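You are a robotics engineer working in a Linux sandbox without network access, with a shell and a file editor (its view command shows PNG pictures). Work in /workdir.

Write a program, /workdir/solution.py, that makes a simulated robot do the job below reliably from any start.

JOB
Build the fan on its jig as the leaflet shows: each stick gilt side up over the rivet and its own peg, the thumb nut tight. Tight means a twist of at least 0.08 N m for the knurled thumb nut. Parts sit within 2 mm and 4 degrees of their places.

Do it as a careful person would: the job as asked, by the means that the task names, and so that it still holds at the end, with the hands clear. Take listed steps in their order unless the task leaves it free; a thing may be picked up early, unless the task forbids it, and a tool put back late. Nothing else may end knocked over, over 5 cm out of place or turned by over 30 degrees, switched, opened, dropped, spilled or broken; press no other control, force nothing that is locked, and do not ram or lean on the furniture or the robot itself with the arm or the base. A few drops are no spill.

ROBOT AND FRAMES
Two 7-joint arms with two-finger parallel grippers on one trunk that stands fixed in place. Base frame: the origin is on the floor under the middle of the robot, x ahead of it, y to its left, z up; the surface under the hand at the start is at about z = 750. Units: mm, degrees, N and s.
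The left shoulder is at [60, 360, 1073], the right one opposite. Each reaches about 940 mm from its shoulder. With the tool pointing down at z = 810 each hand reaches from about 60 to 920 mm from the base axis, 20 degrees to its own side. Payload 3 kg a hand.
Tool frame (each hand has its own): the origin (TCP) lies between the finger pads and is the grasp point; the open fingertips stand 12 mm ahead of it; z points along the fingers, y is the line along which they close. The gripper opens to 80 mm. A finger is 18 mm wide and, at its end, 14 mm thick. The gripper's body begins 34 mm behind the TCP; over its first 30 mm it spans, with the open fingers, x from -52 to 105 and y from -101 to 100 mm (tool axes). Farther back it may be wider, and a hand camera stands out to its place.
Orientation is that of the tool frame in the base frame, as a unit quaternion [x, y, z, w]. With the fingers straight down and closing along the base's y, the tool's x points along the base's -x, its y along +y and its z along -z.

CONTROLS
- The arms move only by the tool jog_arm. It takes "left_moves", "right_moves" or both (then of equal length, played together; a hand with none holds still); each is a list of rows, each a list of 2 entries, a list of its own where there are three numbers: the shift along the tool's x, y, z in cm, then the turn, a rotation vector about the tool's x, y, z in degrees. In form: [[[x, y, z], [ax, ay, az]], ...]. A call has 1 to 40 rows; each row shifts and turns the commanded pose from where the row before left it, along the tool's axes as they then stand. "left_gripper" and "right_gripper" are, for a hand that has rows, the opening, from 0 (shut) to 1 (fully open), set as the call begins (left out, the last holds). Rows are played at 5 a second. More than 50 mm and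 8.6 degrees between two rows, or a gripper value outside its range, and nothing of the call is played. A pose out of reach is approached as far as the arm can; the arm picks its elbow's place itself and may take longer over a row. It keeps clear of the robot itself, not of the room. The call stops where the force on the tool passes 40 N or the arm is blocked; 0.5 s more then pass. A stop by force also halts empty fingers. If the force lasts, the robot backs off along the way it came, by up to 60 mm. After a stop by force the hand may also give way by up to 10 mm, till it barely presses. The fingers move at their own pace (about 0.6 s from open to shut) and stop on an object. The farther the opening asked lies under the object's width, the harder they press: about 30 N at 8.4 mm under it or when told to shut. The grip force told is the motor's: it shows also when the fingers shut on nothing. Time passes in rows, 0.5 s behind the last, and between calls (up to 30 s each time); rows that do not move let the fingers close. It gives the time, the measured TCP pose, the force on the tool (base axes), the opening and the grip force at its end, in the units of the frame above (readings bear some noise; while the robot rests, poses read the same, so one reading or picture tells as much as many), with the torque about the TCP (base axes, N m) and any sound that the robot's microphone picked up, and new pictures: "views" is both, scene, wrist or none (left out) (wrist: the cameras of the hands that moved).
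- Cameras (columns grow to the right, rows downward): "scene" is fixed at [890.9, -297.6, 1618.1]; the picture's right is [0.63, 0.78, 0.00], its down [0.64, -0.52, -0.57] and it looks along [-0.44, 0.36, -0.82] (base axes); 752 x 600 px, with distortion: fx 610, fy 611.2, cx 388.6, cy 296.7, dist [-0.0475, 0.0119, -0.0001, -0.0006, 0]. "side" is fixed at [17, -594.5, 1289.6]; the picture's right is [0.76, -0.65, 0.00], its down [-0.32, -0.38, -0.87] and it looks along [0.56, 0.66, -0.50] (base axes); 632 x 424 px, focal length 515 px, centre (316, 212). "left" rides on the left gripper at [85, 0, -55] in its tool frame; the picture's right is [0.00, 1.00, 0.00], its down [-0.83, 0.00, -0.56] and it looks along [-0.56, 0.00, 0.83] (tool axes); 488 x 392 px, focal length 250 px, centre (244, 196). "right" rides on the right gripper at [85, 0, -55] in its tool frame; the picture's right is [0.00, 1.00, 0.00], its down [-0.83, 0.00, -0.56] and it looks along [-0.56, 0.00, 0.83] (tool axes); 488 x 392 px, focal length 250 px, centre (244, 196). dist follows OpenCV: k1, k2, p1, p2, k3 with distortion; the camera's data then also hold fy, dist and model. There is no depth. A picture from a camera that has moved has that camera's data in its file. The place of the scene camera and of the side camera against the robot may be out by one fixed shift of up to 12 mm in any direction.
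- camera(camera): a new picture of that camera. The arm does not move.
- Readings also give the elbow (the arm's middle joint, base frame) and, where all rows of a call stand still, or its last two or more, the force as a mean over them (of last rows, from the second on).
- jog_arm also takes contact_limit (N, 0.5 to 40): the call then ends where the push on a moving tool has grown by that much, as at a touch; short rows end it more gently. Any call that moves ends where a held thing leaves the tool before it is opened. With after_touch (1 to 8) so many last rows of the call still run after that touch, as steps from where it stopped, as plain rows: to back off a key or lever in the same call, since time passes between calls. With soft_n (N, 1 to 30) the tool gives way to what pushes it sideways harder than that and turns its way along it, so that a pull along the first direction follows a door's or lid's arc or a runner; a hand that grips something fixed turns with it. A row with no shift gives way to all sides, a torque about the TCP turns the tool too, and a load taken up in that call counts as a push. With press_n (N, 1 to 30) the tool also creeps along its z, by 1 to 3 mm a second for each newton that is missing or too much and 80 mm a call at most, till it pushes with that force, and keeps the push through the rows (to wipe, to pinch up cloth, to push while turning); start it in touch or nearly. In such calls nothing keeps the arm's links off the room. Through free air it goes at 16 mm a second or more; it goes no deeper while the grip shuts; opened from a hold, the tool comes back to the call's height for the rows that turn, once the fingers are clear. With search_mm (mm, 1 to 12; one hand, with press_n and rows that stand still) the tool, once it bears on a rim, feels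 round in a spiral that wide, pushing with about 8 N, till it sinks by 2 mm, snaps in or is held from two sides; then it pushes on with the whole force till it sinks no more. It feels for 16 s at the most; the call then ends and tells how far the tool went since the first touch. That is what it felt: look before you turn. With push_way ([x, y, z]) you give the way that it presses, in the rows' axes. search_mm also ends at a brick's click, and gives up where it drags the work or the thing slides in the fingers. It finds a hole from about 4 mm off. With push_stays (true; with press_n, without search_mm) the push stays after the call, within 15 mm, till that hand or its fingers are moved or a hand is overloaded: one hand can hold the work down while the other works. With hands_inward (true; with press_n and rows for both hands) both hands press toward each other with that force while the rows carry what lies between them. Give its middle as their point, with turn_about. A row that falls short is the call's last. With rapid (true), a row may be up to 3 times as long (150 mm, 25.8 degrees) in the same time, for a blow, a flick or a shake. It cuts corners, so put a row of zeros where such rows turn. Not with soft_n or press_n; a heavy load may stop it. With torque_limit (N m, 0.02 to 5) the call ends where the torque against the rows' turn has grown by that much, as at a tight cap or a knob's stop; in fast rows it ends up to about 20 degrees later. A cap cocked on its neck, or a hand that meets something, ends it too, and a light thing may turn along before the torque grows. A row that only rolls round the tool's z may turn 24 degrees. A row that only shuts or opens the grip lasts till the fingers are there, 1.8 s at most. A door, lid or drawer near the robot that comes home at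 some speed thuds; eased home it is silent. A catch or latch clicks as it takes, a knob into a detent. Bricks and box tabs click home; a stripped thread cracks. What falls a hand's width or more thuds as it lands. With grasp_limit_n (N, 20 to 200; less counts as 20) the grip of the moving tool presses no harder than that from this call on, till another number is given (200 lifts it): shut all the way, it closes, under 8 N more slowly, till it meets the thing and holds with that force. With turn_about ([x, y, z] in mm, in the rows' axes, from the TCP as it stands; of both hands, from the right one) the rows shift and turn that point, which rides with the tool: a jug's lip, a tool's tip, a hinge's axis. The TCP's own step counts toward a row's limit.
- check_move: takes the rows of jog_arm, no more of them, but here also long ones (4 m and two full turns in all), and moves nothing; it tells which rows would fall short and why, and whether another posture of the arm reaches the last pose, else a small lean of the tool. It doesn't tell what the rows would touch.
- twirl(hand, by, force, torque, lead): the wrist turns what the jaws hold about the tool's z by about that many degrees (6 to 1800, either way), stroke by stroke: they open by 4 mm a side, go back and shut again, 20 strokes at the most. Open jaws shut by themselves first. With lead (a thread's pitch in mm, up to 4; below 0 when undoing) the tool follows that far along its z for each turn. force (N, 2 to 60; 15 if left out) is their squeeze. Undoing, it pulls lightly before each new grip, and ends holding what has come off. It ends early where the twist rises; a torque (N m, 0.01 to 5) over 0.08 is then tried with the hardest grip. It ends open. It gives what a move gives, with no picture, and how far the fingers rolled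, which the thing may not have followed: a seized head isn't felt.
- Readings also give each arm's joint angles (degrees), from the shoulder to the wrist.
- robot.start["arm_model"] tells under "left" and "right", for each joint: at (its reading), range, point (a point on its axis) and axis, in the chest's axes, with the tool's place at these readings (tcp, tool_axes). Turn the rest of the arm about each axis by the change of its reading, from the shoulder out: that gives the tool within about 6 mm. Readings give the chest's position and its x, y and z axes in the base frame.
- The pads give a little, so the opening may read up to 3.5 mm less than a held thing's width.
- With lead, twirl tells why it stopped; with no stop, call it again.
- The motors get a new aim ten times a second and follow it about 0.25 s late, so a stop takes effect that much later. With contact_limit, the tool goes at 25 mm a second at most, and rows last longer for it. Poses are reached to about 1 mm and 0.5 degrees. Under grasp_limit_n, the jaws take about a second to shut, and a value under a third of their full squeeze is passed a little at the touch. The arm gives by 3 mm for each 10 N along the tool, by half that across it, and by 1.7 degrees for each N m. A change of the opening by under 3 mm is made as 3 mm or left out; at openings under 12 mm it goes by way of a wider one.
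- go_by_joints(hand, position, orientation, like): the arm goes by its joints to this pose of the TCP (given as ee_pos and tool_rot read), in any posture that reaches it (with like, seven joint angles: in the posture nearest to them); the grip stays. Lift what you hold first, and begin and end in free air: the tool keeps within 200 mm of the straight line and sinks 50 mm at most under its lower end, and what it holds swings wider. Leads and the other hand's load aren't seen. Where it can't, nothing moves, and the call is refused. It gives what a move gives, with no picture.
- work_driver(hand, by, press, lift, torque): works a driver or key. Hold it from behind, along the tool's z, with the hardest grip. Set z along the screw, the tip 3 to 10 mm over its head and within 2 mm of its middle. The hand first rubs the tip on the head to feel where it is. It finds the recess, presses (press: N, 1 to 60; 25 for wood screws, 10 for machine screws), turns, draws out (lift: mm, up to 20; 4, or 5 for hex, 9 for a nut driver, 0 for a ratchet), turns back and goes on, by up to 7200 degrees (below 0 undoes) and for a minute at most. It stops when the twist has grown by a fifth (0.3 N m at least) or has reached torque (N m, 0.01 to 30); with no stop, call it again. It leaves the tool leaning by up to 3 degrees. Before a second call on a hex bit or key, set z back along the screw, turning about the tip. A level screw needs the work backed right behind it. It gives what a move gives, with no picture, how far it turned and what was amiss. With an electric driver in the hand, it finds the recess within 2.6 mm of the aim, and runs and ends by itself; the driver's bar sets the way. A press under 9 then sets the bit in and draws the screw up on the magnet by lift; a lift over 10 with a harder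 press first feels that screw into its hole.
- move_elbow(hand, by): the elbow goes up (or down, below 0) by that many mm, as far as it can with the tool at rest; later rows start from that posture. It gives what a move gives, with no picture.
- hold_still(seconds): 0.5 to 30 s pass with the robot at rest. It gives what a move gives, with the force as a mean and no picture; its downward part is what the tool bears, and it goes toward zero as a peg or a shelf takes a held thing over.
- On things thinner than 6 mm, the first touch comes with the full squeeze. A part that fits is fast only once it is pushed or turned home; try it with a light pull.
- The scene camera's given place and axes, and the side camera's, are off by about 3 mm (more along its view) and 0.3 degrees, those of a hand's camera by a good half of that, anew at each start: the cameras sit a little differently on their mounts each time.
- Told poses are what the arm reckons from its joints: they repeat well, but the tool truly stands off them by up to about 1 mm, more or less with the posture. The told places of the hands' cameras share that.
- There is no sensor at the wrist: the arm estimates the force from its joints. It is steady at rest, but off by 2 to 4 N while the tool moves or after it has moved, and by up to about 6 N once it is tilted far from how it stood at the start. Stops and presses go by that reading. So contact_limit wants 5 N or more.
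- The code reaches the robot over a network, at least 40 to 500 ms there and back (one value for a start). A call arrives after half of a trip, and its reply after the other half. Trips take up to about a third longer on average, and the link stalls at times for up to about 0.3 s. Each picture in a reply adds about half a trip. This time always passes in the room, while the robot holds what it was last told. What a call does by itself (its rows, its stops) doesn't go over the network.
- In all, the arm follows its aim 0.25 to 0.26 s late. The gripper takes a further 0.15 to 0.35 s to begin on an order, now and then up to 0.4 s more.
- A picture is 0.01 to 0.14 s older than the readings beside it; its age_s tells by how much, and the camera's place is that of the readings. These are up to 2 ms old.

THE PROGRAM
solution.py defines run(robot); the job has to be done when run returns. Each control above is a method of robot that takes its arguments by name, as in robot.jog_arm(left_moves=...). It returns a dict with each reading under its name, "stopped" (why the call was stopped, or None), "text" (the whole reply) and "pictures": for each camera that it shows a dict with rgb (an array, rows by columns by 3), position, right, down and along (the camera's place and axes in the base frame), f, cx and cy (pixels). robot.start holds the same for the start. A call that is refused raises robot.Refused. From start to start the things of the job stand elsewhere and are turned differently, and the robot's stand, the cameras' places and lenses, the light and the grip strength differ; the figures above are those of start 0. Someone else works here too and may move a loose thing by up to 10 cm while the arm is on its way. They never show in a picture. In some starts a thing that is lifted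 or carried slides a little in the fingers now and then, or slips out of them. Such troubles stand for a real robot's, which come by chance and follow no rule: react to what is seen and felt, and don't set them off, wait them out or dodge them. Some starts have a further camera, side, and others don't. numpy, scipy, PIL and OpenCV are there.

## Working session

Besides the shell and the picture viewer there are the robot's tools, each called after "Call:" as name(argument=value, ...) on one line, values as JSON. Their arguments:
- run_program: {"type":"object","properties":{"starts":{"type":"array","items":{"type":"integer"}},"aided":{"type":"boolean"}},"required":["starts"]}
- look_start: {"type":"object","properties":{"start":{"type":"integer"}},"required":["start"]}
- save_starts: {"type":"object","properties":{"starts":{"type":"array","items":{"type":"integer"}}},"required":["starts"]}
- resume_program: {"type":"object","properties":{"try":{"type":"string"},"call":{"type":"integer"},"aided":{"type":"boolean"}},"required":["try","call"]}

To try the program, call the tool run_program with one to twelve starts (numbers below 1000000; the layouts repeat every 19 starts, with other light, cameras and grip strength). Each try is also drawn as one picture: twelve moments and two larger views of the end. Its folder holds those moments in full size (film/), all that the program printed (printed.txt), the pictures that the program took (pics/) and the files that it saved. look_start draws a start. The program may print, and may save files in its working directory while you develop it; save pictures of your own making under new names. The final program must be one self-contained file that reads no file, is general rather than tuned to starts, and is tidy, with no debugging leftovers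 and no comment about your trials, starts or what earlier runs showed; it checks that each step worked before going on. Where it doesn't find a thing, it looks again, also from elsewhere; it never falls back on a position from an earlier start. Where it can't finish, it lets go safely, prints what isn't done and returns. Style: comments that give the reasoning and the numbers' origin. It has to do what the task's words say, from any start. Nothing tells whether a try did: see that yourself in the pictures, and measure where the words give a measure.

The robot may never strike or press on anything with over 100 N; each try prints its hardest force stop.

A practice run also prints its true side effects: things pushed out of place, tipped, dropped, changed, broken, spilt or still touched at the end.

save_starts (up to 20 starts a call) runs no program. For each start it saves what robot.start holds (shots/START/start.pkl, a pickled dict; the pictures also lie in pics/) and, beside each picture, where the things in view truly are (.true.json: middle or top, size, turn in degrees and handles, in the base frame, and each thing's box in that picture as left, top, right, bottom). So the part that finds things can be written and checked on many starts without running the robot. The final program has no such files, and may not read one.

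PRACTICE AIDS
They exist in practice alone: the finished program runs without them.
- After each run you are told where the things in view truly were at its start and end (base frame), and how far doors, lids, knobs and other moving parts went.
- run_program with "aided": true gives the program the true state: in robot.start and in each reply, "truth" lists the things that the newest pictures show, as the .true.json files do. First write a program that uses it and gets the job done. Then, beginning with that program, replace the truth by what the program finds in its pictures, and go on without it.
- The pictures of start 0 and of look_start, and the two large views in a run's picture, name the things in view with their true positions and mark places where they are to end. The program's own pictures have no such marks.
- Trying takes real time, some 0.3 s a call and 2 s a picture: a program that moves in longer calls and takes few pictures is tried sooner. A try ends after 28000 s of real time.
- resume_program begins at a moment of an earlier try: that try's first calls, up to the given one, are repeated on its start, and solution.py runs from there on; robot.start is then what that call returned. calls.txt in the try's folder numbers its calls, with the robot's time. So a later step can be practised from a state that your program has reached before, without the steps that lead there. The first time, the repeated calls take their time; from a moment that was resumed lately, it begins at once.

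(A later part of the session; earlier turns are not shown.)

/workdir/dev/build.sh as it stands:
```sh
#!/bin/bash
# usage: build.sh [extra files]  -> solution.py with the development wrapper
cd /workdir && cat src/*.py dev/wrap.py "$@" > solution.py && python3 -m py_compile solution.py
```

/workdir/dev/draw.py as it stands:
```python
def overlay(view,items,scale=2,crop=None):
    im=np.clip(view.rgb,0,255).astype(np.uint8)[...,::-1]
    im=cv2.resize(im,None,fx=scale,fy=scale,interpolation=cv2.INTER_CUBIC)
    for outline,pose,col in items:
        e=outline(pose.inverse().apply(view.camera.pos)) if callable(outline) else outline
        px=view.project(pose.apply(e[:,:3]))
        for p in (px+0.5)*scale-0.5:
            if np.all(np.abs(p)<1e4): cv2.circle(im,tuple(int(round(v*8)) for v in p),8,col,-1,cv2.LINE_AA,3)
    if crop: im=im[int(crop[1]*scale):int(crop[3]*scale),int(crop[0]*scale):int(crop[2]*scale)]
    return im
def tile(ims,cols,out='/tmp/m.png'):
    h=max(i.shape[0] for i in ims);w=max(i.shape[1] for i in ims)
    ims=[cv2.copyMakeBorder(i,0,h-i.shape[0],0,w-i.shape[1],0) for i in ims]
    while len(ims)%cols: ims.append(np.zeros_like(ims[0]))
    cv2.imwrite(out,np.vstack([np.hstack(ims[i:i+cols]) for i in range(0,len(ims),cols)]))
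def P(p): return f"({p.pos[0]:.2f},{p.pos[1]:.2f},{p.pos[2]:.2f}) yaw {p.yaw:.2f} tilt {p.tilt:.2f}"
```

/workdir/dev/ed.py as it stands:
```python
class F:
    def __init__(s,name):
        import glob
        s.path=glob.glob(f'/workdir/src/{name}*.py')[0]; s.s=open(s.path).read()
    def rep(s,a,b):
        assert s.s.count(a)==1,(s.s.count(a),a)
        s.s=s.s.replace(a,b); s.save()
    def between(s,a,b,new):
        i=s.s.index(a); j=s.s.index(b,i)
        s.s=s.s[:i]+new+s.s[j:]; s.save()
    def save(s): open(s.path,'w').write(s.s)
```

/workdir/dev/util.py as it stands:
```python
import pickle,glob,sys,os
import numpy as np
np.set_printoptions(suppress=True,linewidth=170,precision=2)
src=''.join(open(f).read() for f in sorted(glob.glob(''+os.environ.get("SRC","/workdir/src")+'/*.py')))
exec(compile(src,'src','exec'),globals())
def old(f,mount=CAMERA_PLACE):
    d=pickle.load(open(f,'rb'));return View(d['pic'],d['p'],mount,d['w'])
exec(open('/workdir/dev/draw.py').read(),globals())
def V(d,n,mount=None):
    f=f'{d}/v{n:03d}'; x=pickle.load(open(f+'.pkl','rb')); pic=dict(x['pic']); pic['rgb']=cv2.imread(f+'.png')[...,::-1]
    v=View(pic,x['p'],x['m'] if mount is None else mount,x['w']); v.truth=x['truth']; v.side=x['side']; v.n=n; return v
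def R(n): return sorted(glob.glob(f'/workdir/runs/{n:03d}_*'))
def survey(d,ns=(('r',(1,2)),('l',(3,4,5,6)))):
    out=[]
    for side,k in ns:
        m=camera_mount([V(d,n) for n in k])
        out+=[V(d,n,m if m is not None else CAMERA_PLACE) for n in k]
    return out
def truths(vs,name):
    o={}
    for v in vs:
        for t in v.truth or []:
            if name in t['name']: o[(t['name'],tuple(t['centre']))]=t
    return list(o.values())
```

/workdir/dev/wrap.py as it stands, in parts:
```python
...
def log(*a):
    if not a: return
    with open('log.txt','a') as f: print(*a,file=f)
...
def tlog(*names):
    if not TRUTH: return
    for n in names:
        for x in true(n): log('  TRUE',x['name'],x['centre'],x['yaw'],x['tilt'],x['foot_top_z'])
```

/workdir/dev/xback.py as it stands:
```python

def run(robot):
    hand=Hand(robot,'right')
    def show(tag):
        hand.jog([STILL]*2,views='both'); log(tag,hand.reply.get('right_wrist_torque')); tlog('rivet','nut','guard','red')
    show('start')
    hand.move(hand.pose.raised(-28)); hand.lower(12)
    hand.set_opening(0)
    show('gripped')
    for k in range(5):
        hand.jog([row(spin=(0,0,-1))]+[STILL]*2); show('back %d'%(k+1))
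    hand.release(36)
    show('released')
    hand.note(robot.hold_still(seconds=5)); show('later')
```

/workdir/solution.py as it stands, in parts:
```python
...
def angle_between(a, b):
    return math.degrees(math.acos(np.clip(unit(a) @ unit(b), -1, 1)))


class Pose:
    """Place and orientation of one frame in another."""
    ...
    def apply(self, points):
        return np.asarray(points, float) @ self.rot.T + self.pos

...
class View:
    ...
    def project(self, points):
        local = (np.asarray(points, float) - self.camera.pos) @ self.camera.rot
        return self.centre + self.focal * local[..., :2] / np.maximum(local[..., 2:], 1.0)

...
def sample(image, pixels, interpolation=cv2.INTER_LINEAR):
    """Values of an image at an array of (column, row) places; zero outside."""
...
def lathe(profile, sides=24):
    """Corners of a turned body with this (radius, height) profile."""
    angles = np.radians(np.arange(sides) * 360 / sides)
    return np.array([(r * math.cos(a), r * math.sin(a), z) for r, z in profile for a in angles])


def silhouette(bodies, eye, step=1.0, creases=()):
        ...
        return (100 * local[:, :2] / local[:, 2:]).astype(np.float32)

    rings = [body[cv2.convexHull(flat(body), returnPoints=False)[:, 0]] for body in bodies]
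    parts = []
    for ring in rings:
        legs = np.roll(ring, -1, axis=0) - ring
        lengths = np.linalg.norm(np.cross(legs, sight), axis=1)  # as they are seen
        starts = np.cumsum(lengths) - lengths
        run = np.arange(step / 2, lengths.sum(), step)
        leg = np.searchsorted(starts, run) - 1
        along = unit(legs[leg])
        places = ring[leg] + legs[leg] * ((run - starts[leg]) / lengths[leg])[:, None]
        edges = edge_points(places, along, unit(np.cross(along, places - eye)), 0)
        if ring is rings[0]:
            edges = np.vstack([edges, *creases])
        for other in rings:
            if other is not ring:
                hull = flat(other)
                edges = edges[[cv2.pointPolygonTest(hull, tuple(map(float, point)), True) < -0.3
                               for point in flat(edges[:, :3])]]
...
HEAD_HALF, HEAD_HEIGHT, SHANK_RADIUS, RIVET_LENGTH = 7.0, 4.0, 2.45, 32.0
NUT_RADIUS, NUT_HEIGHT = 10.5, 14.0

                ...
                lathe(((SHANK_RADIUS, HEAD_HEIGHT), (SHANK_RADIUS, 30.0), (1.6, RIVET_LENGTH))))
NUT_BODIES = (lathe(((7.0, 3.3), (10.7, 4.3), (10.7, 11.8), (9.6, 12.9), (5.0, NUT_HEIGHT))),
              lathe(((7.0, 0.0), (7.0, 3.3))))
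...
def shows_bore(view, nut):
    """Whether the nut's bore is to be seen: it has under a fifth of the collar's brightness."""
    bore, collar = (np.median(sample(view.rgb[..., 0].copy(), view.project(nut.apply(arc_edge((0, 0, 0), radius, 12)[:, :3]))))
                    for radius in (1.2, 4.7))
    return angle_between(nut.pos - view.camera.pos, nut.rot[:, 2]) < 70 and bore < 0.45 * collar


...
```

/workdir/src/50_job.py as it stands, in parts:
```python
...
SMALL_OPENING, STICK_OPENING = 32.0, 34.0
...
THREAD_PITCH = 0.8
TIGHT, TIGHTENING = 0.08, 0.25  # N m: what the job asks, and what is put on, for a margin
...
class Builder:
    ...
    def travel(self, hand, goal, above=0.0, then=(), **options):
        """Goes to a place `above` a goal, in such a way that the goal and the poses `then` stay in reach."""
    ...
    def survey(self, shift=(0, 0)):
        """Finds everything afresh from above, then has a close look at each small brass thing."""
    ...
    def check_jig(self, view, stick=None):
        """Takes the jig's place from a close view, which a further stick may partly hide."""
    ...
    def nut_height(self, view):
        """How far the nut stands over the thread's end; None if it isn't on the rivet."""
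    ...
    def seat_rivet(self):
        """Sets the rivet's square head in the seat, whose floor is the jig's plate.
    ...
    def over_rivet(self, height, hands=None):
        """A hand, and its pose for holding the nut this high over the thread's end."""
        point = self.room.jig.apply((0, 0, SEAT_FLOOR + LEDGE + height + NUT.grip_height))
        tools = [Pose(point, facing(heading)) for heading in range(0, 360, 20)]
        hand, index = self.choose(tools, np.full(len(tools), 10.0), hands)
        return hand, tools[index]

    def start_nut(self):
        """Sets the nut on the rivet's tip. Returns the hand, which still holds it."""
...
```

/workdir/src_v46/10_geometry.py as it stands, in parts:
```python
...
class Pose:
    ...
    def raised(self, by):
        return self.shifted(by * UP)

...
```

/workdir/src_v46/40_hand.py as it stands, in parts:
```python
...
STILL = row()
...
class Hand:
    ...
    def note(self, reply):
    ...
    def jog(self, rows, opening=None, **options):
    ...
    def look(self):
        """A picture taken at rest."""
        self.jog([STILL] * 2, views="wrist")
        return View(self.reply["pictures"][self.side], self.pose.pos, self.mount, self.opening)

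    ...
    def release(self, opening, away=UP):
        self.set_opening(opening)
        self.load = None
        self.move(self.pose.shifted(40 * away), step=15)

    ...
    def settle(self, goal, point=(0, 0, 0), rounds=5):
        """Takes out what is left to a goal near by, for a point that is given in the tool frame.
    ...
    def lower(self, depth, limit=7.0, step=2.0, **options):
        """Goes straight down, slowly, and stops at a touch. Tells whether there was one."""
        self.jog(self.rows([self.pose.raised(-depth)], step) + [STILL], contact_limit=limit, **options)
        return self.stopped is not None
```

View /workdir/runs/048_start81/film.png

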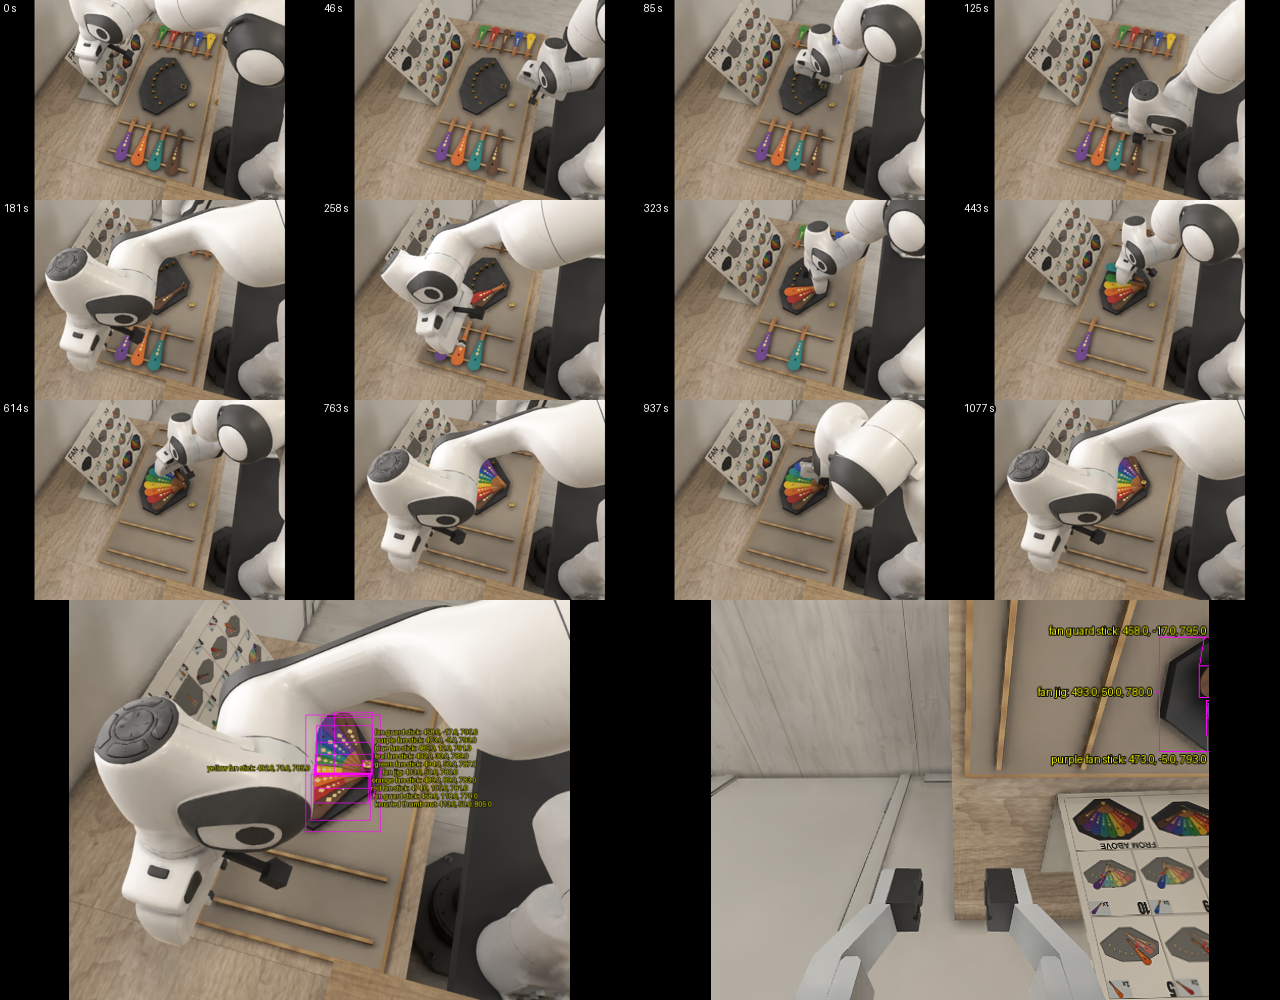

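```bash
cd /workdir; ls -la --time-style=full-iso runs/047_start80 dev/xback.py | head -20; grep -n twirl runs/048_start89/calls.txt; grep -B1 -A1 twirl runs/048_start89/log.txt | cut -c1-200; grep -B8 'NUT on' runs/048_start89/log.txt | cut -c1-200;  for d in runs/03*/ runs/04*/; do if grep -q twirl $d/log.txt 2>/dev/null; then echo $d $(grep twirl $d/log.txt | awk '{print $2}' | tr '\n' ' ') $(grep twirl $d/log.txt | tail -1 | cut -c14-); fi; done
```

```text
-rw-r--r-- 1 agent agent  498 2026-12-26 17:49:55.061798010 +0000 dev/xback.py

runs/047_start80:
total 1524
drwxr-xr-x  4 agent agent    4096 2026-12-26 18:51:21.604136465 +0000 .
drwxr-xr-x 89 agent agent    4096 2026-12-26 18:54:48.992145212 +0000 ..
-rw-r--r--  1 agent agent    7812 1970-01-01 00:00:00.000000000 +0000 calls.txt
drwxr-xr-x  2 agent agent    4096 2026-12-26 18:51:21.600136465 +0000 film
-rw-r--r--  1 agent agent 1418678 1970-01-01 00:00:00.000000000 +0000 film.png
-rw-r--r--  1 agent agent    5820 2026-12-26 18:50:19.819034157 +0000 log.txt
drwxr-xr-x  2 agent agent    4096 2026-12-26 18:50:19.795503790 +0000 pics
-rw-r--r--  1 agent agent       0 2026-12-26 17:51:19.092286214 +0000 printed.txt
-rw-r--r--  1 agent agent  105939 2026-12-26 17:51:18.746214426 +0000 solution.py
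316:316 647.7 s twirl
325:325 707.0 s twirl
334:334 766.0 s twirl
343:343 831.7 s twirl
352:352 916.3 s twirl
    r t=647.7 [412.8  49.9 815.8] h -80.6 sw [-0.67 -0.27] w 32.5 gf 0.1 f [-2.5  0.6  0. ] q [ 71  26 -20 128  19  30 117] 
  twirl 720.0 None
    r t=649.9 [412.8  49.9 815.8] h -80.6 sw [-0.67 -0.27] w 36.4 gf 0.3 f [-2.6  0.5  0.1] q [ 71  26 -20 128  19  30 117] 
--
    r t=707.0 [413.2  50.1 814.2] h -80.8 sw [-0.22  0.26] w 32.2 gf 0.0 f [-1.7 -1.9 -0.1] q [ 70  26 -20 128  19  28 117] 
  twirl 720.0 None
    r t=709.0 [413.2  50.2 814.2] h -80.8 sw [-0.22  0.26] w 36.4 gf 0.1 f [-1.5 -1.9 -0.2] q [ 70  26 -20 128  19  28 117] 
--
    r t=766.0 [412.7  49.8 815. ] h -80.4 sw [-0.3   0.35] w 31.8 gf 0.0 f [-1.3 -0.5 -1.2] q [ 70  26 -19 128  19  28 116] 
  twirl 720.0 None
    r t=768.0 [412.7  49.8 815. ] h -80.4 sw [-0.3   0.35] w 36.0 gf 0.1 f [-1.4 -0.7 -1.2] q [ 70  26 -19 128  19  28 116] 
--
    r t=831.7 [413.1  49.1 816.3] h -79.4 sw [-0.15  0.18] w 31.8 gf 0.0 f [-1.8 -0.7 -1.8] q [ 67  25 -17 128  16  28 118] 
  twirl 720.0 None
    r t=833.7 [413.   49.1 816.3] h -79.4 sw [-0.15  0.18] w 36.0 gf 0.1 f [-1.7 -0.7 -1.9] q [ 67  25 -17 128  16  28 118] 
--
    r t=916.3 [412.8  50.9 816.6] h 31.6 sw [-0.6   0.41] w 32.5 gf 0.0 f [-1.7 -0.8  0.6] q [ 79  28 -28 127  24  31   1] the twist at the wrist rose to the torque asked for
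  twirl 647.0 the twist at the wrist rose to the torque asked for
    r t=918.7 [412.8  51.  816.7] h 31.6 sw [-0.6   0.41] w 19.2 gf 38.2 f [-1.6 -0.6  0.7] q [ 79  28 -28 127  24  31   1] 
  held (0.67,0.00,13.89) yaw -94.11 tilt 179.34 -> (0.58,0.04,13.25) yaw -93.84 tilt 179.14 1.0
  jig (413.25,49.27,759.53) yaw -0.21 tilt 0.18 0.95
  rivet [0.02 0.29 0.  ] 0.76
    r t=600.3 [413.8  50.2 821.2] h 100.1 sw [0.34 0.13] w 19.9 gf 37.6 f [-1.6 -1.1 -1.1] q [ 47  24   2 128  -2  28 -50] 
    r t=601.7 [412.4  49.5 822.4] h 100.1 sw [0.34 0.13] w 19.9 gf 37.7 f [-0.4  0.  -1.4] q [ 47  23   2 129  -2  28 -50] 
    r t=603.2 [413.2  50.5 821.6] h 100.1 sw [0.34 0.13] w 19.9 gf 38.2 f [-0.6 -0.7 -1.3] q [ 47  24   2 128  -2  28 -50] 
    r t=604.7 [413.2  50.2 821.4] h 100.1 sw [0.34 0.13] w 19.9 gf 37.9 f [-0.7 -0.8 -0.7] q [ 47  24   2 129  -2  28 -50] 
    r t=606.6 [413.3  50.5 814.7] h 100.1 sw [0.34 0.13] w 19.9 gf 37.8 f [-1.8 -0.6  0.1] q [ 47  24   2 128  -2  27 -50] stopped in row 5 (right hand): the force on the tool changed by as much as wa
NUT on [-0.34 -0.15  7.08] True
runs/031_start39/ 720.0 720.0 720.0 235.0 the twist at the wrist rose to the torque asked for
runs/031_start41/ 720.0 720.0 720.0 221.0 it turns too hard, or the strokes slip, at about 0.24 N m
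runs/033_start44/ 720.0 720.0 720.0 231.0 the twist at the wrist rose to the torque asked for
runs/033_start50/ 720.0 720.0 720.0 225.0 the twist at the wrist rose to the torque asked for
runs/037_start64/ 720.0 720.0 720.0 225.0 the twist at the wrist rose to the torque asked for
runs/037_start73/ 720.0 720.0 720.0 353.0 the twist at the wrist rose to the torque asked for
runs/040_start49/ 720.0 720.0 720.0 720.0 250.0 the twist at the wrist rose to the torque asked for
runs/044_start78/ 720.0 720.0 720.0 313.0 the twist at the wrist rose to the torque asked for
runs/044_start80/ 720.0 720.0 720.0 220.0 it turns too hard, or the strokes slip, at about 0.23 N m
runs/044_start84/ 720.0 720.0 720.0 720.0 569.0 it turns too hard, or the strokes slip, at about 0.24 N m
runs/048_start81/ 720.0 720.0 720.0 219.0 it turns too hard, or the strokes slip, at about 0.24 N m
runs/048_start85/ 720.0 720.0 720.0 234.0 the twist at the wrist rose to the torque asked for
runs/048_start86/ 720.0 720.0 720.0 245.0 the twist at the wrist rose to the torque asked for
runs/048_start89/ 720.0 720.0 720.0 720.0 647.0 the twist at the wrist rose to the torque asked for
```

```bash
cd /workdir; for r in 048_start89 044_start84 048_start86; do echo == $r; sed -n '/NUT on/,$p' runs/$r/log.txt | grep -B2 -A0 -E 'twirl|NUT' | grep -v '^--' | grep -v 'look v' | cut -c1-135; done
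```

```text
== 048_start89
NUT on [-0.34 -0.15  7.08] True
    r t=647.7 [412.8  49.9 815.8] h -80.6 sw [-0.67 -0.27] w 32.5 gf 0.1 f [-2.5  0.6  0. ] q [ 71  26 -20 128  19  30 117] 
  twirl 720.0 None
  jig (413.09,49.78,760.41) yaw -0.16 tilt 0.07 0.89
NUT (-0.02,0.15,1.60) yaw 0.00 tilt 0.76 1.0 0.92
    r t=664.3 [414.1  48.4 812.2] h 100.0 sw [0.09 0.07] w 36.4 gf 0.1 f [-1.  -0.9 -0.6] q [ 45  25   4 129  -4  27 -48] 
    r t=707.0 [413.2  50.1 814.2] h -80.8 sw [-0.22  0.26] w 32.2 gf 0.0 f [-1.7 -1.9 -0.1] q [ 70  26 -20 128  19  28 117] 
  twirl 720.0 None
  jig (412.85,49.69,760.24) yaw -0.11 tilt 0.09 0.92
NUT (-0.05,0.28,0.07) yaw 0.00 tilt 0.70 0.99 0.92
    r t=723.6 [413.2  49.3 812.5] h 99.8 sw [0. 0.] w 36.4 gf 0.1 f [-1.2 -0.7 -0.9] q [ 44  25   5 129  -4  27 -48] 
    r t=766.0 [412.7  49.8 815. ] h -80.4 sw [-0.3   0.35] w 31.8 gf 0.0 f [-1.3 -0.5 -1.2] q [ 70  26 -19 128  19  28 116] 
  twirl 720.0 None
  jig (412.82,49.57,760.48) yaw -0.09 tilt 0.07 0.9
NUT (-0.05,0.34,-1.36) yaw -0.00 tilt 0.56 0.93 0.92
    r t=782.5 [413.5  48.4 812.7] h 99.9 sw [-0.01 -0.16] w 36.0 gf 0.1 f [-1.5 -1.1 -0.5] q [ 44  25   5 129  -4  26 -48] 
    r t=831.7 [413.1  49.1 816.3] h -79.4 sw [-0.15  0.18] w 31.8 gf 0.0 f [-1.8 -0.7 -1.8] q [ 67  25 -17 128  16  28 118] 
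  twirl 720.0 None
  jig (412.96,49.87,759.79) yaw -0.23 tilt 0.14 0.9
NUT (-0.03,0.30,-0.93) yaw 0.00 tilt 0.74 0.97 0.92
    r t=848.1 [413.6  50.2 811.9] h 99.8 sw [0.01 0.16] w 36.0 gf 0.1 f [-1.2 -1.3 -0.2] q [ 43  25   6 128  -6  27 -46] 
    r t=916.3 [412.8  50.9 816.6] h 31.6 sw [-0.6   0.41] w 32.5 gf 0.0 f [-1.7 -0.8  0.6] q [ 79  28 -28 127  24  31   1] the twist at
  twirl 647.0 the twist at the wrist rose to the torque asked for
  jig (413.30,49.71,759.74) yaw -0.41 tilt 0.26 0.91
NUT (-0.18,0.31,-0.44) yaw -0.00 tilt 0.91 0.96 0.88
== 044_start84
NUT on [-0.17 -0.19  6.52] False
    r t=696.6 [462.7 100.5 814.1] h -80.5 sw [-0.11  0.66] w 31.7 gf 0.1 f [-1.1 -0.6 -0.1] q [ 63  34 -15 113  15  34 119] 
  twirl 720.0 None
  jig (463.50,99.93,761.01) yaw 0.19 tilt 0.06 0.83
NUT (-0.05,0.33,2.05) yaw 0.00 tilt 0.71 0.96 0.9
    r t=712.0 [463.4 100.5 814.6] h 100.0 sw [0.1  0.24] w 35.6 gf 0.0 f [-0.9 -0.9  0. ] q [ 35  34  14 113 -14  35 -42] 
    r t=752.2 [464.  100.  813.2] h -80.3 sw [-0.54  0.29] w 31.7 gf 0.1 f [ 0.1  0.  -0.3] q [ 62  34 -14 113  14  35 119] 
  twirl 720.0 None
  jig (463.34,100.12,760.92) yaw 0.16 tilt 0.05 0.81
NUT (-0.09,0.31,0.44) yaw 0.00 tilt 0.82 0.96 0.91
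    r t=767.6 [462.7 100.  812.8] h 100.0 sw [-0.24  0.1 ] w 36.4 gf 0.1 f [-1.   0.1 -0.4] q [ 34  34  15 113 -15  35 -41] 
    r t=807.8 [464.1  99.5 812.1] h -80.2 sw [-0.41 -0.05] w 31.7 gf 0.1 f [-0.7 -0.5  0.6] q [ 64  34 -16 112  16  35 118] 
  twirl 720.0 None
  jig (463.26,99.88,760.73) yaw 0.21 tilt 0.04 0.82
NUT (-0.12,0.26,-1.30) yaw 0.01 tilt 0.97 0.97 0.92
    r t=823.5 [463.  100.4 812.7] h 99.7 sw [ 0.24 -0.1 ] w 35.6 gf 0.1 f [-0.7 -0.5 -0.1] q [ 35  34  14 113 -13  35 -42] 
    r t=880.0 [463.9  98.8 814.7] h -80.3 sw [-0.6   0.54] w 31.7 gf 0.1 f [-0.3 -0.2  0. ] q [ 62  34 -13 113  14  35 119] 
  twirl 720.0 None
  jig (463.32,99.60,760.60) yaw 0.17 tilt 0.17 0.84
NUT (-0.06,0.44,-0.96) yaw 0.00 tilt 0.68 0.97 0.93
    r t=895.6 [463.4  98.6 812.9] h 100.1 sw [ 0.07 -0.09] w 35.6 gf 0.1 f [-0.6 -0.4 -0.4] q [ 34  34  15 113 -14  35 -42] 
    r t=948.0 [463.9 100.2 812.4] h 30.9 sw [0.25 0.05] w 31.3 gf 0.0 f [ 0.4 -0.5  0. ] q [ 41  33   8 113  -7  34  22] it turns too h
  twirl 569.0 it turns too hard, or the strokes slip, at about 0.24 N m
  jig (464.11,100.48,760.53) yaw -0.10 tilt 0.39 0.92
NUT (-0.61,0.67,-5.24) yaw 0.00 tilt 0.47 0.78 0.81
== 048_start86
NUT on [-0.42 -0.31  7.31] True
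    r t=548.1 [414.6  50.1 814.3] h -80.3 sw [-0.16  0.01] w 32.8 gf 0.0 f [-1.7  0.2  0.8] q [ 70  26 -19 128  18  28 117] 
  twirl 720.0 None
  jig (413.16,50.31,760.05) yaw -0.24 tilt 0.33 0.95
NUT (-0.14,-0.20,2.16) yaw 0.00 tilt 0.41 0.99 0.91
    r t=562.1 [413.3  50.3 813.3] h 100.1 sw [-0.01 -0.16] w 35.8 gf 0.0 f [-1.8  0.1  1.7] q [ 45  25   4 129  -4  27 -48] 
    r t=603.5 [413.8  49.6 811.9] h -80.1 sw [-0.54  0.29] w 31.6 gf 0.0 f [-0.8 -0.7  2.9] q [ 70  26 -19 128  19  28 116] 
  twirl 720.0 None
  jig (413.02,50.39,760.27) yaw -0.17 tilt 0.29 0.93
NUT (-0.07,-0.04,0.39) yaw 0.00 tilt 0.60 0.96 0.91
    r t=617.7 [412.9  50.6 812. ] h 100.0 sw [-0.15  0.18] w 35.6 gf 0.0 f [-2.6 -0.4  0.2] q [ 44  25   4 129  -5  27 -47] 
    r t=659.7 [412.8  49.9 810.3] h -80.2 sw [-0.16  0.01] w 31.7 gf 0.1 f [0.9 0.5 1.8] q [ 70  27 -19 128  19  28 116] 
  twirl 720.0 None
  jig (413.00,50.12,760.26) yaw -0.17 tilt 0.31 0.91
NUT (-0.15,0.02,-1.09) yaw 0.00 tilt 0.37 0.97 0.91
    r t=673.9 [413.1  48.8 813.3] h 99.7 sw [ 0.16 -0.01] w 35.8 gf 0.1 f [-1.4 -0.4  1.9] q [ 44  25   5 129  -4  27 -48] 
    r t=703.7 [413.1  50.4 814. ] h 35.0 sw [ 0.07 -0.14] w 31.5 gf 0.0 f [-1.  -0.9  1.2] q [ 52  24  -2 129   2  27  13] the twist at
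  twirl 245.0 the twist at the wrist rose to the torque asked for
  jig (413.07,50.46,759.55) yaw -0.32 tilt 0.15 0.94
NUT (-0.28,-0.10,-0.27) yaw -0.00 tilt 0.87 0.93 0.88
```

```bash
cd /workdir; cat > dev/xnut2.py <<'EOF'

def run(robot):
    b=Builder(robot); b.survey(); b.seat_rivet()
    hand=b.start_nut(); height=2.0
    def show(tag):
        hand.jog([STILL]*2,views='both'); log(tag,hand.reply.get(hand.side+'_wrist_torque')); tlog('rivet','nut')
    show('on')
    risen=0
    for by in [720]*3+[360]*5:
        if not hand.load:
            hand, tool = b.over_rivet(max(height - 1, 0), [hand])
            b.travel(hand, tool, above=12, opening=SMALL_OPENING + 4)
            hand.settle(tool.raised(12), rounds=1)
            hand.lower(12)
        hand.note(robot.twirl(hand=hand.side, by=by, lead=THREAD_PITCH, torque=TIGHTENING))
        log('  twirl',hand.reply.get('fingers rolled'),hand.stopped); log(hand.reply['text'])
        risen+=hand.stopped is not None
        show('after')
        hand.release(SMALL_OPENING + 4)
        view=hand.look(); b.check_jig(view); height=b.nut_height(view)
        if risen>=3: break
EOF
dev/build.sh dev/xnut2.py
```

```text
(no output)
```

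Call:
run_program(starts=[89], aided=true)

```text
start 89: the program ran to its end; ended at 579 s after 159 calls; force stops 0; side effects: none; picture: runs/049_start89/film.png
truly, at the start (base frame, mm): fan jig middle [493.0, 50.0, 780.0], turned -90.0 degrees; fan rivet middle [326.0, 310.0, 775.0], turned 180.0 degrees; fan guard stick middle [373.0, 347.0, 770.0], turned 90.0 degrees; red fan stick middle [538.0, -246.0, 770.0], turned -90.0 degrees; orange fan stick middle [503.0, 347.0, 770.0], turned 90.0 degrees; yellow fan stick middle [343.0, -246.0, 770.0], turned -90.0 degrees; green fan stick middle [603.0, -246.0, 770.0], turned -90.0 degrees; teal fan stick middle [438.0, 347.0, 770.0], turned 90.0 degrees; blue fan stick middle [408.0, -246.0, 770.0], turned -90.0 degrees; purple fan stick middle [568.0, 347.0, 770.0], turned 90.0 degrees; fan guard stick middle [473.0, -246.0, 770.0], turned -90.0 degrees; knurled thumb nut middle [313.0, -98.0, 766.0], turned -40.0 degrees; fan kit board middle [468.0, 50.0, 759.0], turned -90.0 degrees; fan leaflet middle [784.0, -10.0, 883.0], turned -84.0 degrees
truly, at the end (base frame, mm): fan jig middle [493.0, 50.0, 780.0], turned -90.0 degrees; fan rivet middle [413.0, 50.0, 789.0], turned 180.0 degrees; fan guard stick middle [373.0, 347.0, 770.0], turned 90.0 degrees; red fan stick middle [538.0, -246.0, 770.0], turned -90.0 degrees; orange fan stick middle [503.0, 347.0, 770.0], turned 90.0 degrees; yellow fan stick middle [343.0, -246.0, 770.0], turned -90.0 degrees; green fan stick middle [603.0, -246.0, 770.0], turned -90.0 degrees; teal fan stick middle [438.0, 347.0, 770.0], turned 90.0 degrees; blue fan stick middle [408.0, -246.0, 770.0], turned -90.0 degrees; purple fan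 stick middle [568.0, 347.0, 770.0], turned 90.0 degrees; fan guard stick middle [473.0, -246.0, 770.0], turned -90.0 degrees; knurled thumb nut middle [413.0, 50.0, 805.0], turned -30.0 degrees; fan kit board middle [468.0, 50.0, 759.0], turned -90.0 degrees; fan leaflet middle [784.0, -10.0, 883.0], turned -84.0 degrees
```

```bash
cd /workdir; sed -n '/NUT on/,$p' runs/049_start89/log.txt | grep -E -B1 'twirl|TRUE|^NUT' | grep -v '^--' | grep -v 'look v\|  jig' | cut -c1-175; sed -n '/NUT on/,$p' runs/049_start89/log.txt | grep -A22 twirl | tail -26 | cut -c1-200
```

```text
NUT on [0.09 0.27 6.54] False
on [-0.13, -0.11, 0.0]
  TRUE fan rivet [413.0, 51.0, 789.0] -180.0 3 [773.0, 806.0]
  TRUE knurled thumb nut [412.0, 50.0, 810.0] -30.0 3 [801.0, 818.0]
    r t=210.1 [413.7  49.4 817. ] h -80.6 sw [-0.36  0.6 ] w 32.2 gf 0.1 f [ 0.6 -0.8 -1.5] q [ 70  26 -19 128  19  29 116] 
  twirl 720.0 None
after [0.1, 0.02, -0.03]
  TRUE fan rivet [413.0, 50.0, 789.0] 177.0 0 [773.0, 805.0]
  TRUE knurled thumb nut [413.0, 50.0, 808.0] -25.0 0 [800.0, 815.0]
NUT (0.19,0.07,2.25) yaw 0.00 tilt 0.37 0.97 0.93
  TRUE knurled thumb nut [413.0, 50.0, 808.0] -25.0 0 [800.0, 815.0]
    r t=270.3 [413.2  50.  814. ] h -80.5 sw [-0.4   0.11] w 32.2 gf 0.0 f [-2.  -0.4 -1.1] q [ 69  26 -18 128  18  28 117] 
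  twirl 720.0 None
after [-0.09, -0.26, 0.02]
  TRUE fan rivet [413.0, 50.0, 789.0] 176.0 0 [773.0, 805.0]
  TRUE knurled thumb nut [413.0, 50.0, 806.0] -22.0 0 [799.0, 813.0]
NUT (0.06,-0.03,0.44) yaw 0.00 tilt 0.02 0.97 0.92
  TRUE knurled thumb nut [413.0, 50.0, 806.0] -22.0 0 [799.0, 813.0]
    r t=330.7 [413.   49.7 813.8] h -79.8 sw [0.38 0.62] w 31.8 gf 0.0 f [-2.5 -0.6  0. ] q [ 70  26 -19 129  18  27 116] 
  twirl 720.0 None
after [0.08, -0.3, 0.08]
  TRUE fan rivet [413.0, 50.0, 789.0] -180.0 0 [773.0, 805.0]
  TRUE knurled thumb nut [413.0, 50.0, 805.0] -11.0 0 [797.0, 812.0]
NUT (0.04,0.03,-0.87) yaw 0.00 tilt 0.39 1.0 0.94
  TRUE knurled thumb nut [413.0, 50.0, 805.0] -11.0 0 [797.0, 812.0]
    r t=382.0 [413.   50.3 815.1] h 100.1 sw [0.18 0.15] w 31.1 gf 0.0 f [-0.9 -0.1 -0.8] q [ 31  26  17 128 -15  28 -40] 
  twirl 360.0 None
after [-0.11, -0.23, -0.05]
  TRUE fan rivet [413.0, 50.0, 789.0] 176.0 0 [773.0, 805.0]
  TRUE knurled thumb nut [413.0, 50.0, 805.0] -34.0 0 [797.0, 812.0]
NUT (-0.20,0.14,-0.58) yaw -0.00 tilt 0.33 0.96 0.92
  TRUE knurled thumb nut [413.0, 50.0, 805.0] -34.0 0 [797.0, 812.0]
    r t=420.8 [412.7  49.1 812. ] h -80.0 sw [ 0.13 -0.34] w 32.5 gf 0.0 f [-1.1 -1.  -1. ] q [ 67  26 -17 128  15  28 119] 
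  twirl 360.0 None
after [-0.02, -0.1, -0.06]
  TRUE fan rivet [413.0, 50.0, 789.0] 177.0 0 [773.0, 805.0]
  TRUE knurled thumb nut [413.0, 50.0, 805.0] -33.0 0 [797.0, 812.0]
NUT (-0.02,0.26,-0.67) yaw -0.00 tilt 0.43 0.96 0.92
  TRUE knurled thumb nut [413.0, 50.0, 805.0] -33.0 0 [797.0, 812.0]
    r t=481.2 [412.3  51.  815.7] h 156.2 sw [-0.31 -0.77] w 32.5 gf 0.0 f [-0.6 -0.7 -0.9] q [ 31  26  17 128 -14  28 -97] the twist at the wrist rose to the torque asked for
  twirl 291.0 the twist at the wrist rose to the torque asked for
after [-0.06, -0.16, 0.0]
  TRUE fan rivet [413.0, 51.0, 789.0] 180.0 0 [773.0, 805.0]
  TRUE knurled thumb nut [413.0, 51.0, 805.0] -30.0 0 [797.0, 812.0]
NUT (0.12,0.57,-0.91) yaw -0.00 tilt 0.08 0.99 0.9
  TRUE knurled thumb nut [413.0, 51.0, 805.0] -30.0 0 [797.0, 812.0]
    r t=519.5 [413.1  49.7 812.3] h -80.0 sw [-0.16  0.01] w 32.5 gf 0.1 f [-2.1 -0.2 -1.3] q [ 67  26 -16 128  16  28 118] 
  twirl 360.0 None
after [-0.09, -0.39, 0.08]
  TRUE fan rivet [413.0, 50.0, 789.0] 176.0 0 [773.0, 805.0]
  TRUE knurled thumb nut [413.0, 50.0, 805.0] -34.0 0 [797.0, 812.0]
NUT (0.14,0.16,-0.87) yaw -0.01 tilt 0.44 0.97 0.93
  TRUE knurled thumb nut [413.0, 50.0, 805.0] -34.0 0 [797.0, 812.0]
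    r t=572.2 [411.6  50.9 813.8] h -41.1 sw [ 0.15 -0.07] w 32.2 gf 0.2 f [-2.7 -1.7  0. ] q [ 58  25  -8 129   7  27  86] 
  twirl 360.0 None
after [0.03, -0.43, -0.01]
  TRUE fan rivet [413.0, 50.0, 789.0] 180.0 0 [773.0, 805.0]
  TRUE knurled thumb nut [413.0, 50.0, 805.0] -30.0 0 [797.0, 812.0]
NUT (-0.04,-0.22,-1.19) yaw -0.00 tilt 0.64 0.96 0.9
  TRUE knurled thumb nut [413.0, 50.0, 805.0] -30.0 0 [797.0, 812.0]
chest axes: [[1.0, 0.0, 0.0], [0.0, 1.0, 0.0], [0.0, 0.0, 1.0]]
fingers rolled: 360.0
--
  twirl 360.0 None
time_s: 572.2
left_ee_pos: [536.9, 469.8, 1050.2]
left_tool_rot: [-0.002, 1.0, 0.0, 0.002]
left_force: [-0.1, -1.1, 0.7]
left_mean force: [-0.12, -0.77, 0.85]
left_wrist_torque: [0.26, 0.03, -0.12]
left_width: 31.8
left_gripper_force: 0.1
left_joint angles: [-6.2, -8.7, -6.6, 131.9, -1.2, 56.6, -11.9]
left_elbow: [92.0, 373.0, 1397.9]
right_ee_pos: [411.6, 50.9, 813.8]
right_tool_rot: [0.351, 0.936, 0.001, 0.001]
right_force: [-2.7, -1.7, 0.0]
right_mean force: [-2.49, -0.98, -0.36]
right_wrist_torque: [0.04, -0.44, -0.01]
right_width: 32.2
right_gripper_force: 0.2
right_joint angles: [58.0, 24.7, -7.9, 128.8, 7.1, 26.7, 85.6]
right_elbow: [179.0, -191.2, 1326.0]
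chest position: [0.1, 0.1, 1072.9]
chest axes: [[1.0, 0.0, 0.0], [0.0, 1.0, 0.0], [0.0, 0.0, 1.0]]
fingers rolled: 360.0
```

```bash
cd /workdir; cat > dev/final.sh <<'EOF'
#!/bin/bash
# the tidy single file: src without the development lines
cd /workdir && cat src/*.py | grep -vE '^\s*log\(' > solution.py && python3 -m py_compile solution.py && python3 dev/lint.py
EOF
chmod +x dev/final.sh; cat > dev/lint.py <<'EOF'
import ast,re,builtins,collections
s=open('/workdir/solution.py').read(); t=ast.parse(s)
for i,l in enumerate(s.split('\n'),1):
    if len(l)>120: print('long',i,len(l))
    if l!=l.rstrip(): print('trailing',i)
    if re.search(r'\b(t?log|P)\(',l) and 'np.log' not in l: print('dev',i,l)
if '\n\n\n\n' in s: print('blank lines', s[:s.index('\n\n\n\n')].count('\n'))
loads=collections.Counter(n.id for n in ast.walk(t) if isinstance(n,ast.Name) and isinstance(n.ctx,ast.Load))
attrs=collections.Counter(n.attr for n in ast.walk(t) if isinstance(n,ast.Attribute) and isinstance(n.ctx,ast.Load))
top=set()
for n in t.body:
    if isinstance(n,(ast.FunctionDef,ast.ClassDef)): top.add(n.name)
    elif isinstance(n,ast.Assign): top|={x.id for g in n.targets for x in ast.walk(g) if isinstance(x,ast.Name)}
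    elif isinstance(n,(ast.Import,ast.ImportFrom)): top|={(a.asname or a.name) for a in n.names}
for n in sorted(top):
    if not loads[n] and n!='run': print('unused top',n)
for c in t.body:
    if isinstance(c,ast.ClassDef):
        for f in c.body:
            if isinstance(f,ast.FunctionDef) and not f.name.startswith('__') and not attrs[f.name]: print('unused method',f.name)
        for n in ast.walk(c):
            if isinstance(n,ast.Attribute) and isinstance(n.ctx,ast.Store) and not attrs[n.attr]: print('unused attr',n.attr)
def funcs(b):
    for n in b:
        if isinstance(n,ast.FunctionDef): yield n
        elif isinstance(n,ast.ClassDef): yield from funcs(n.body)
for f in funcs(t.body):
    st={n.id for n in ast.walk(f) if isinstance(n,ast.Name) and isinstance(n.ctx,ast.Store)}|{n.arg for n in ast.walk(f) if isinstance(n,ast.arg)}|{n.name for n in ast.walk(f) if isinstance(n,(ast.FunctionDef,ast.ExceptHandler)) and n is not f and n.name}
    ld={n.id for n in ast.walk(f) if isinstance(n,ast.Name) and isinstance(n.ctx,ast.Load)}
    for n in st-ld-{'_','self'}: print('unused local',f.name,n)
    for n in ld-st-top-set(dir(builtins)): print('undefined',f.name,n)
    for n in st&top: print('shadows',f.name,n)
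print(s.count('\n'),'lines')
EOF
dev/final.sh
```

```text
long 761 127
blank lines 372
unused top NUT_RADIUS
shadows silhouette run
unused local camera_mount eye
2008 lines
```

```bash
cd /workdir; cat > /tmp/e.py <<'EOF'
exec(open('/workdir/dev/ed.py').read())
f=F('35')
f.between('    bore, collar = (np.median(sample(view.rgb','    return angle_between(nut.pos','''    rings = (nut.apply(lathe(((radius, 0),), 12)) for radius in (1.2, 4.7))
    bore, collar = (np.median(sample(view.rgb, view.project(ring))[:, 0]) for ring in rings)
''')
f=F('30')
f.rep('NUT_RADIUS, NUT_HEIGHT = 10.5, 14.0','NUT_RADIUS, NUT_HEIGHT = 10.7, 14.0')
f.rep('(10.7, 4.3), (10.7, 11.8)','(NUT_RADIUS, 4.3), (NUT_RADIUS, 11.8)')
f=F('20')
f.rep('''        run = np.arange(step / 2, lengths.sum(), step)
        leg = np.searchsorted(starts, run) - 1''','''        stations = np.arange(step / 2, lengths.sum(), step)
        leg = np.searchsorted(starts, stations) - 1''')
f.rep('((run - starts[leg])','((stations - starts[leg])')
f.s=f.s.rstrip('\n')+'\n'; f.save()
EOF
python3 /tmp/e.py; dev/final.sh; grep -n "^# ---" -B3 solution.py | head -60 | cut -c1-60 | head -50; python3 - <<'EOF'
import numpy as np,cv2
exec(open('/workdir/dev/util.py').read())
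v=V('/workdir/runs/048_start81',7)
nut=Pose((400,0,770))
print(shows_bore(v,nut))
EOF
```

```text
unused local camera_mount eye
2006 lines
20-from scipy.optimize import least_squares
21-from scipy.spatial.transform import Rotation
22-
23:# -------------------------------------------------------
24-# Poses
25:# -------------------------------------------------------
--
108-    return heading, rotation_vector(turn(z=-heading) @ r
109-
110-
111:# ------------------------------------------------------
112-# Pictures of the hand cameras, and fitting a known outl
113:# ------------------------------------------------------
--
373-    return best
374-
375-
376:# ------------------------------------------------------
377-# The kit. Sizes are in mm and were measured in close vi
378:# ------------------------------------------------------
--
520-           [np.eye(3), turn(y=180)] + [turn(z=yaw) @ tur
521-
522-
523:# ------------------------------------------------------
524-# Finding things whose place is not known
525:# ------------------------------------------------------
--
811-    return pose @ inner, share
812-
813-
814:# ------------------------------------------------------
815-# Moving a hand
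816:# ------------------------------------------------------
--
996-        return self.stopped is not None
997-
998-
999:# ------------------------------------------------------
1000-# What lies where, and how much room that leaves a hand
1001:# -----------------------------------------------------
--
1140-        return Pose(self.board.apply(local), pose.rot)
1141-
1142-
1143:# -----------------------------------------------------
1144-# The job
1145:# -----------------------------------------------------
False
```

```bash
cd /workdir; cp -r src src_v50; cp solution.py dev/final_v50.py
```

```text
(no output)
```

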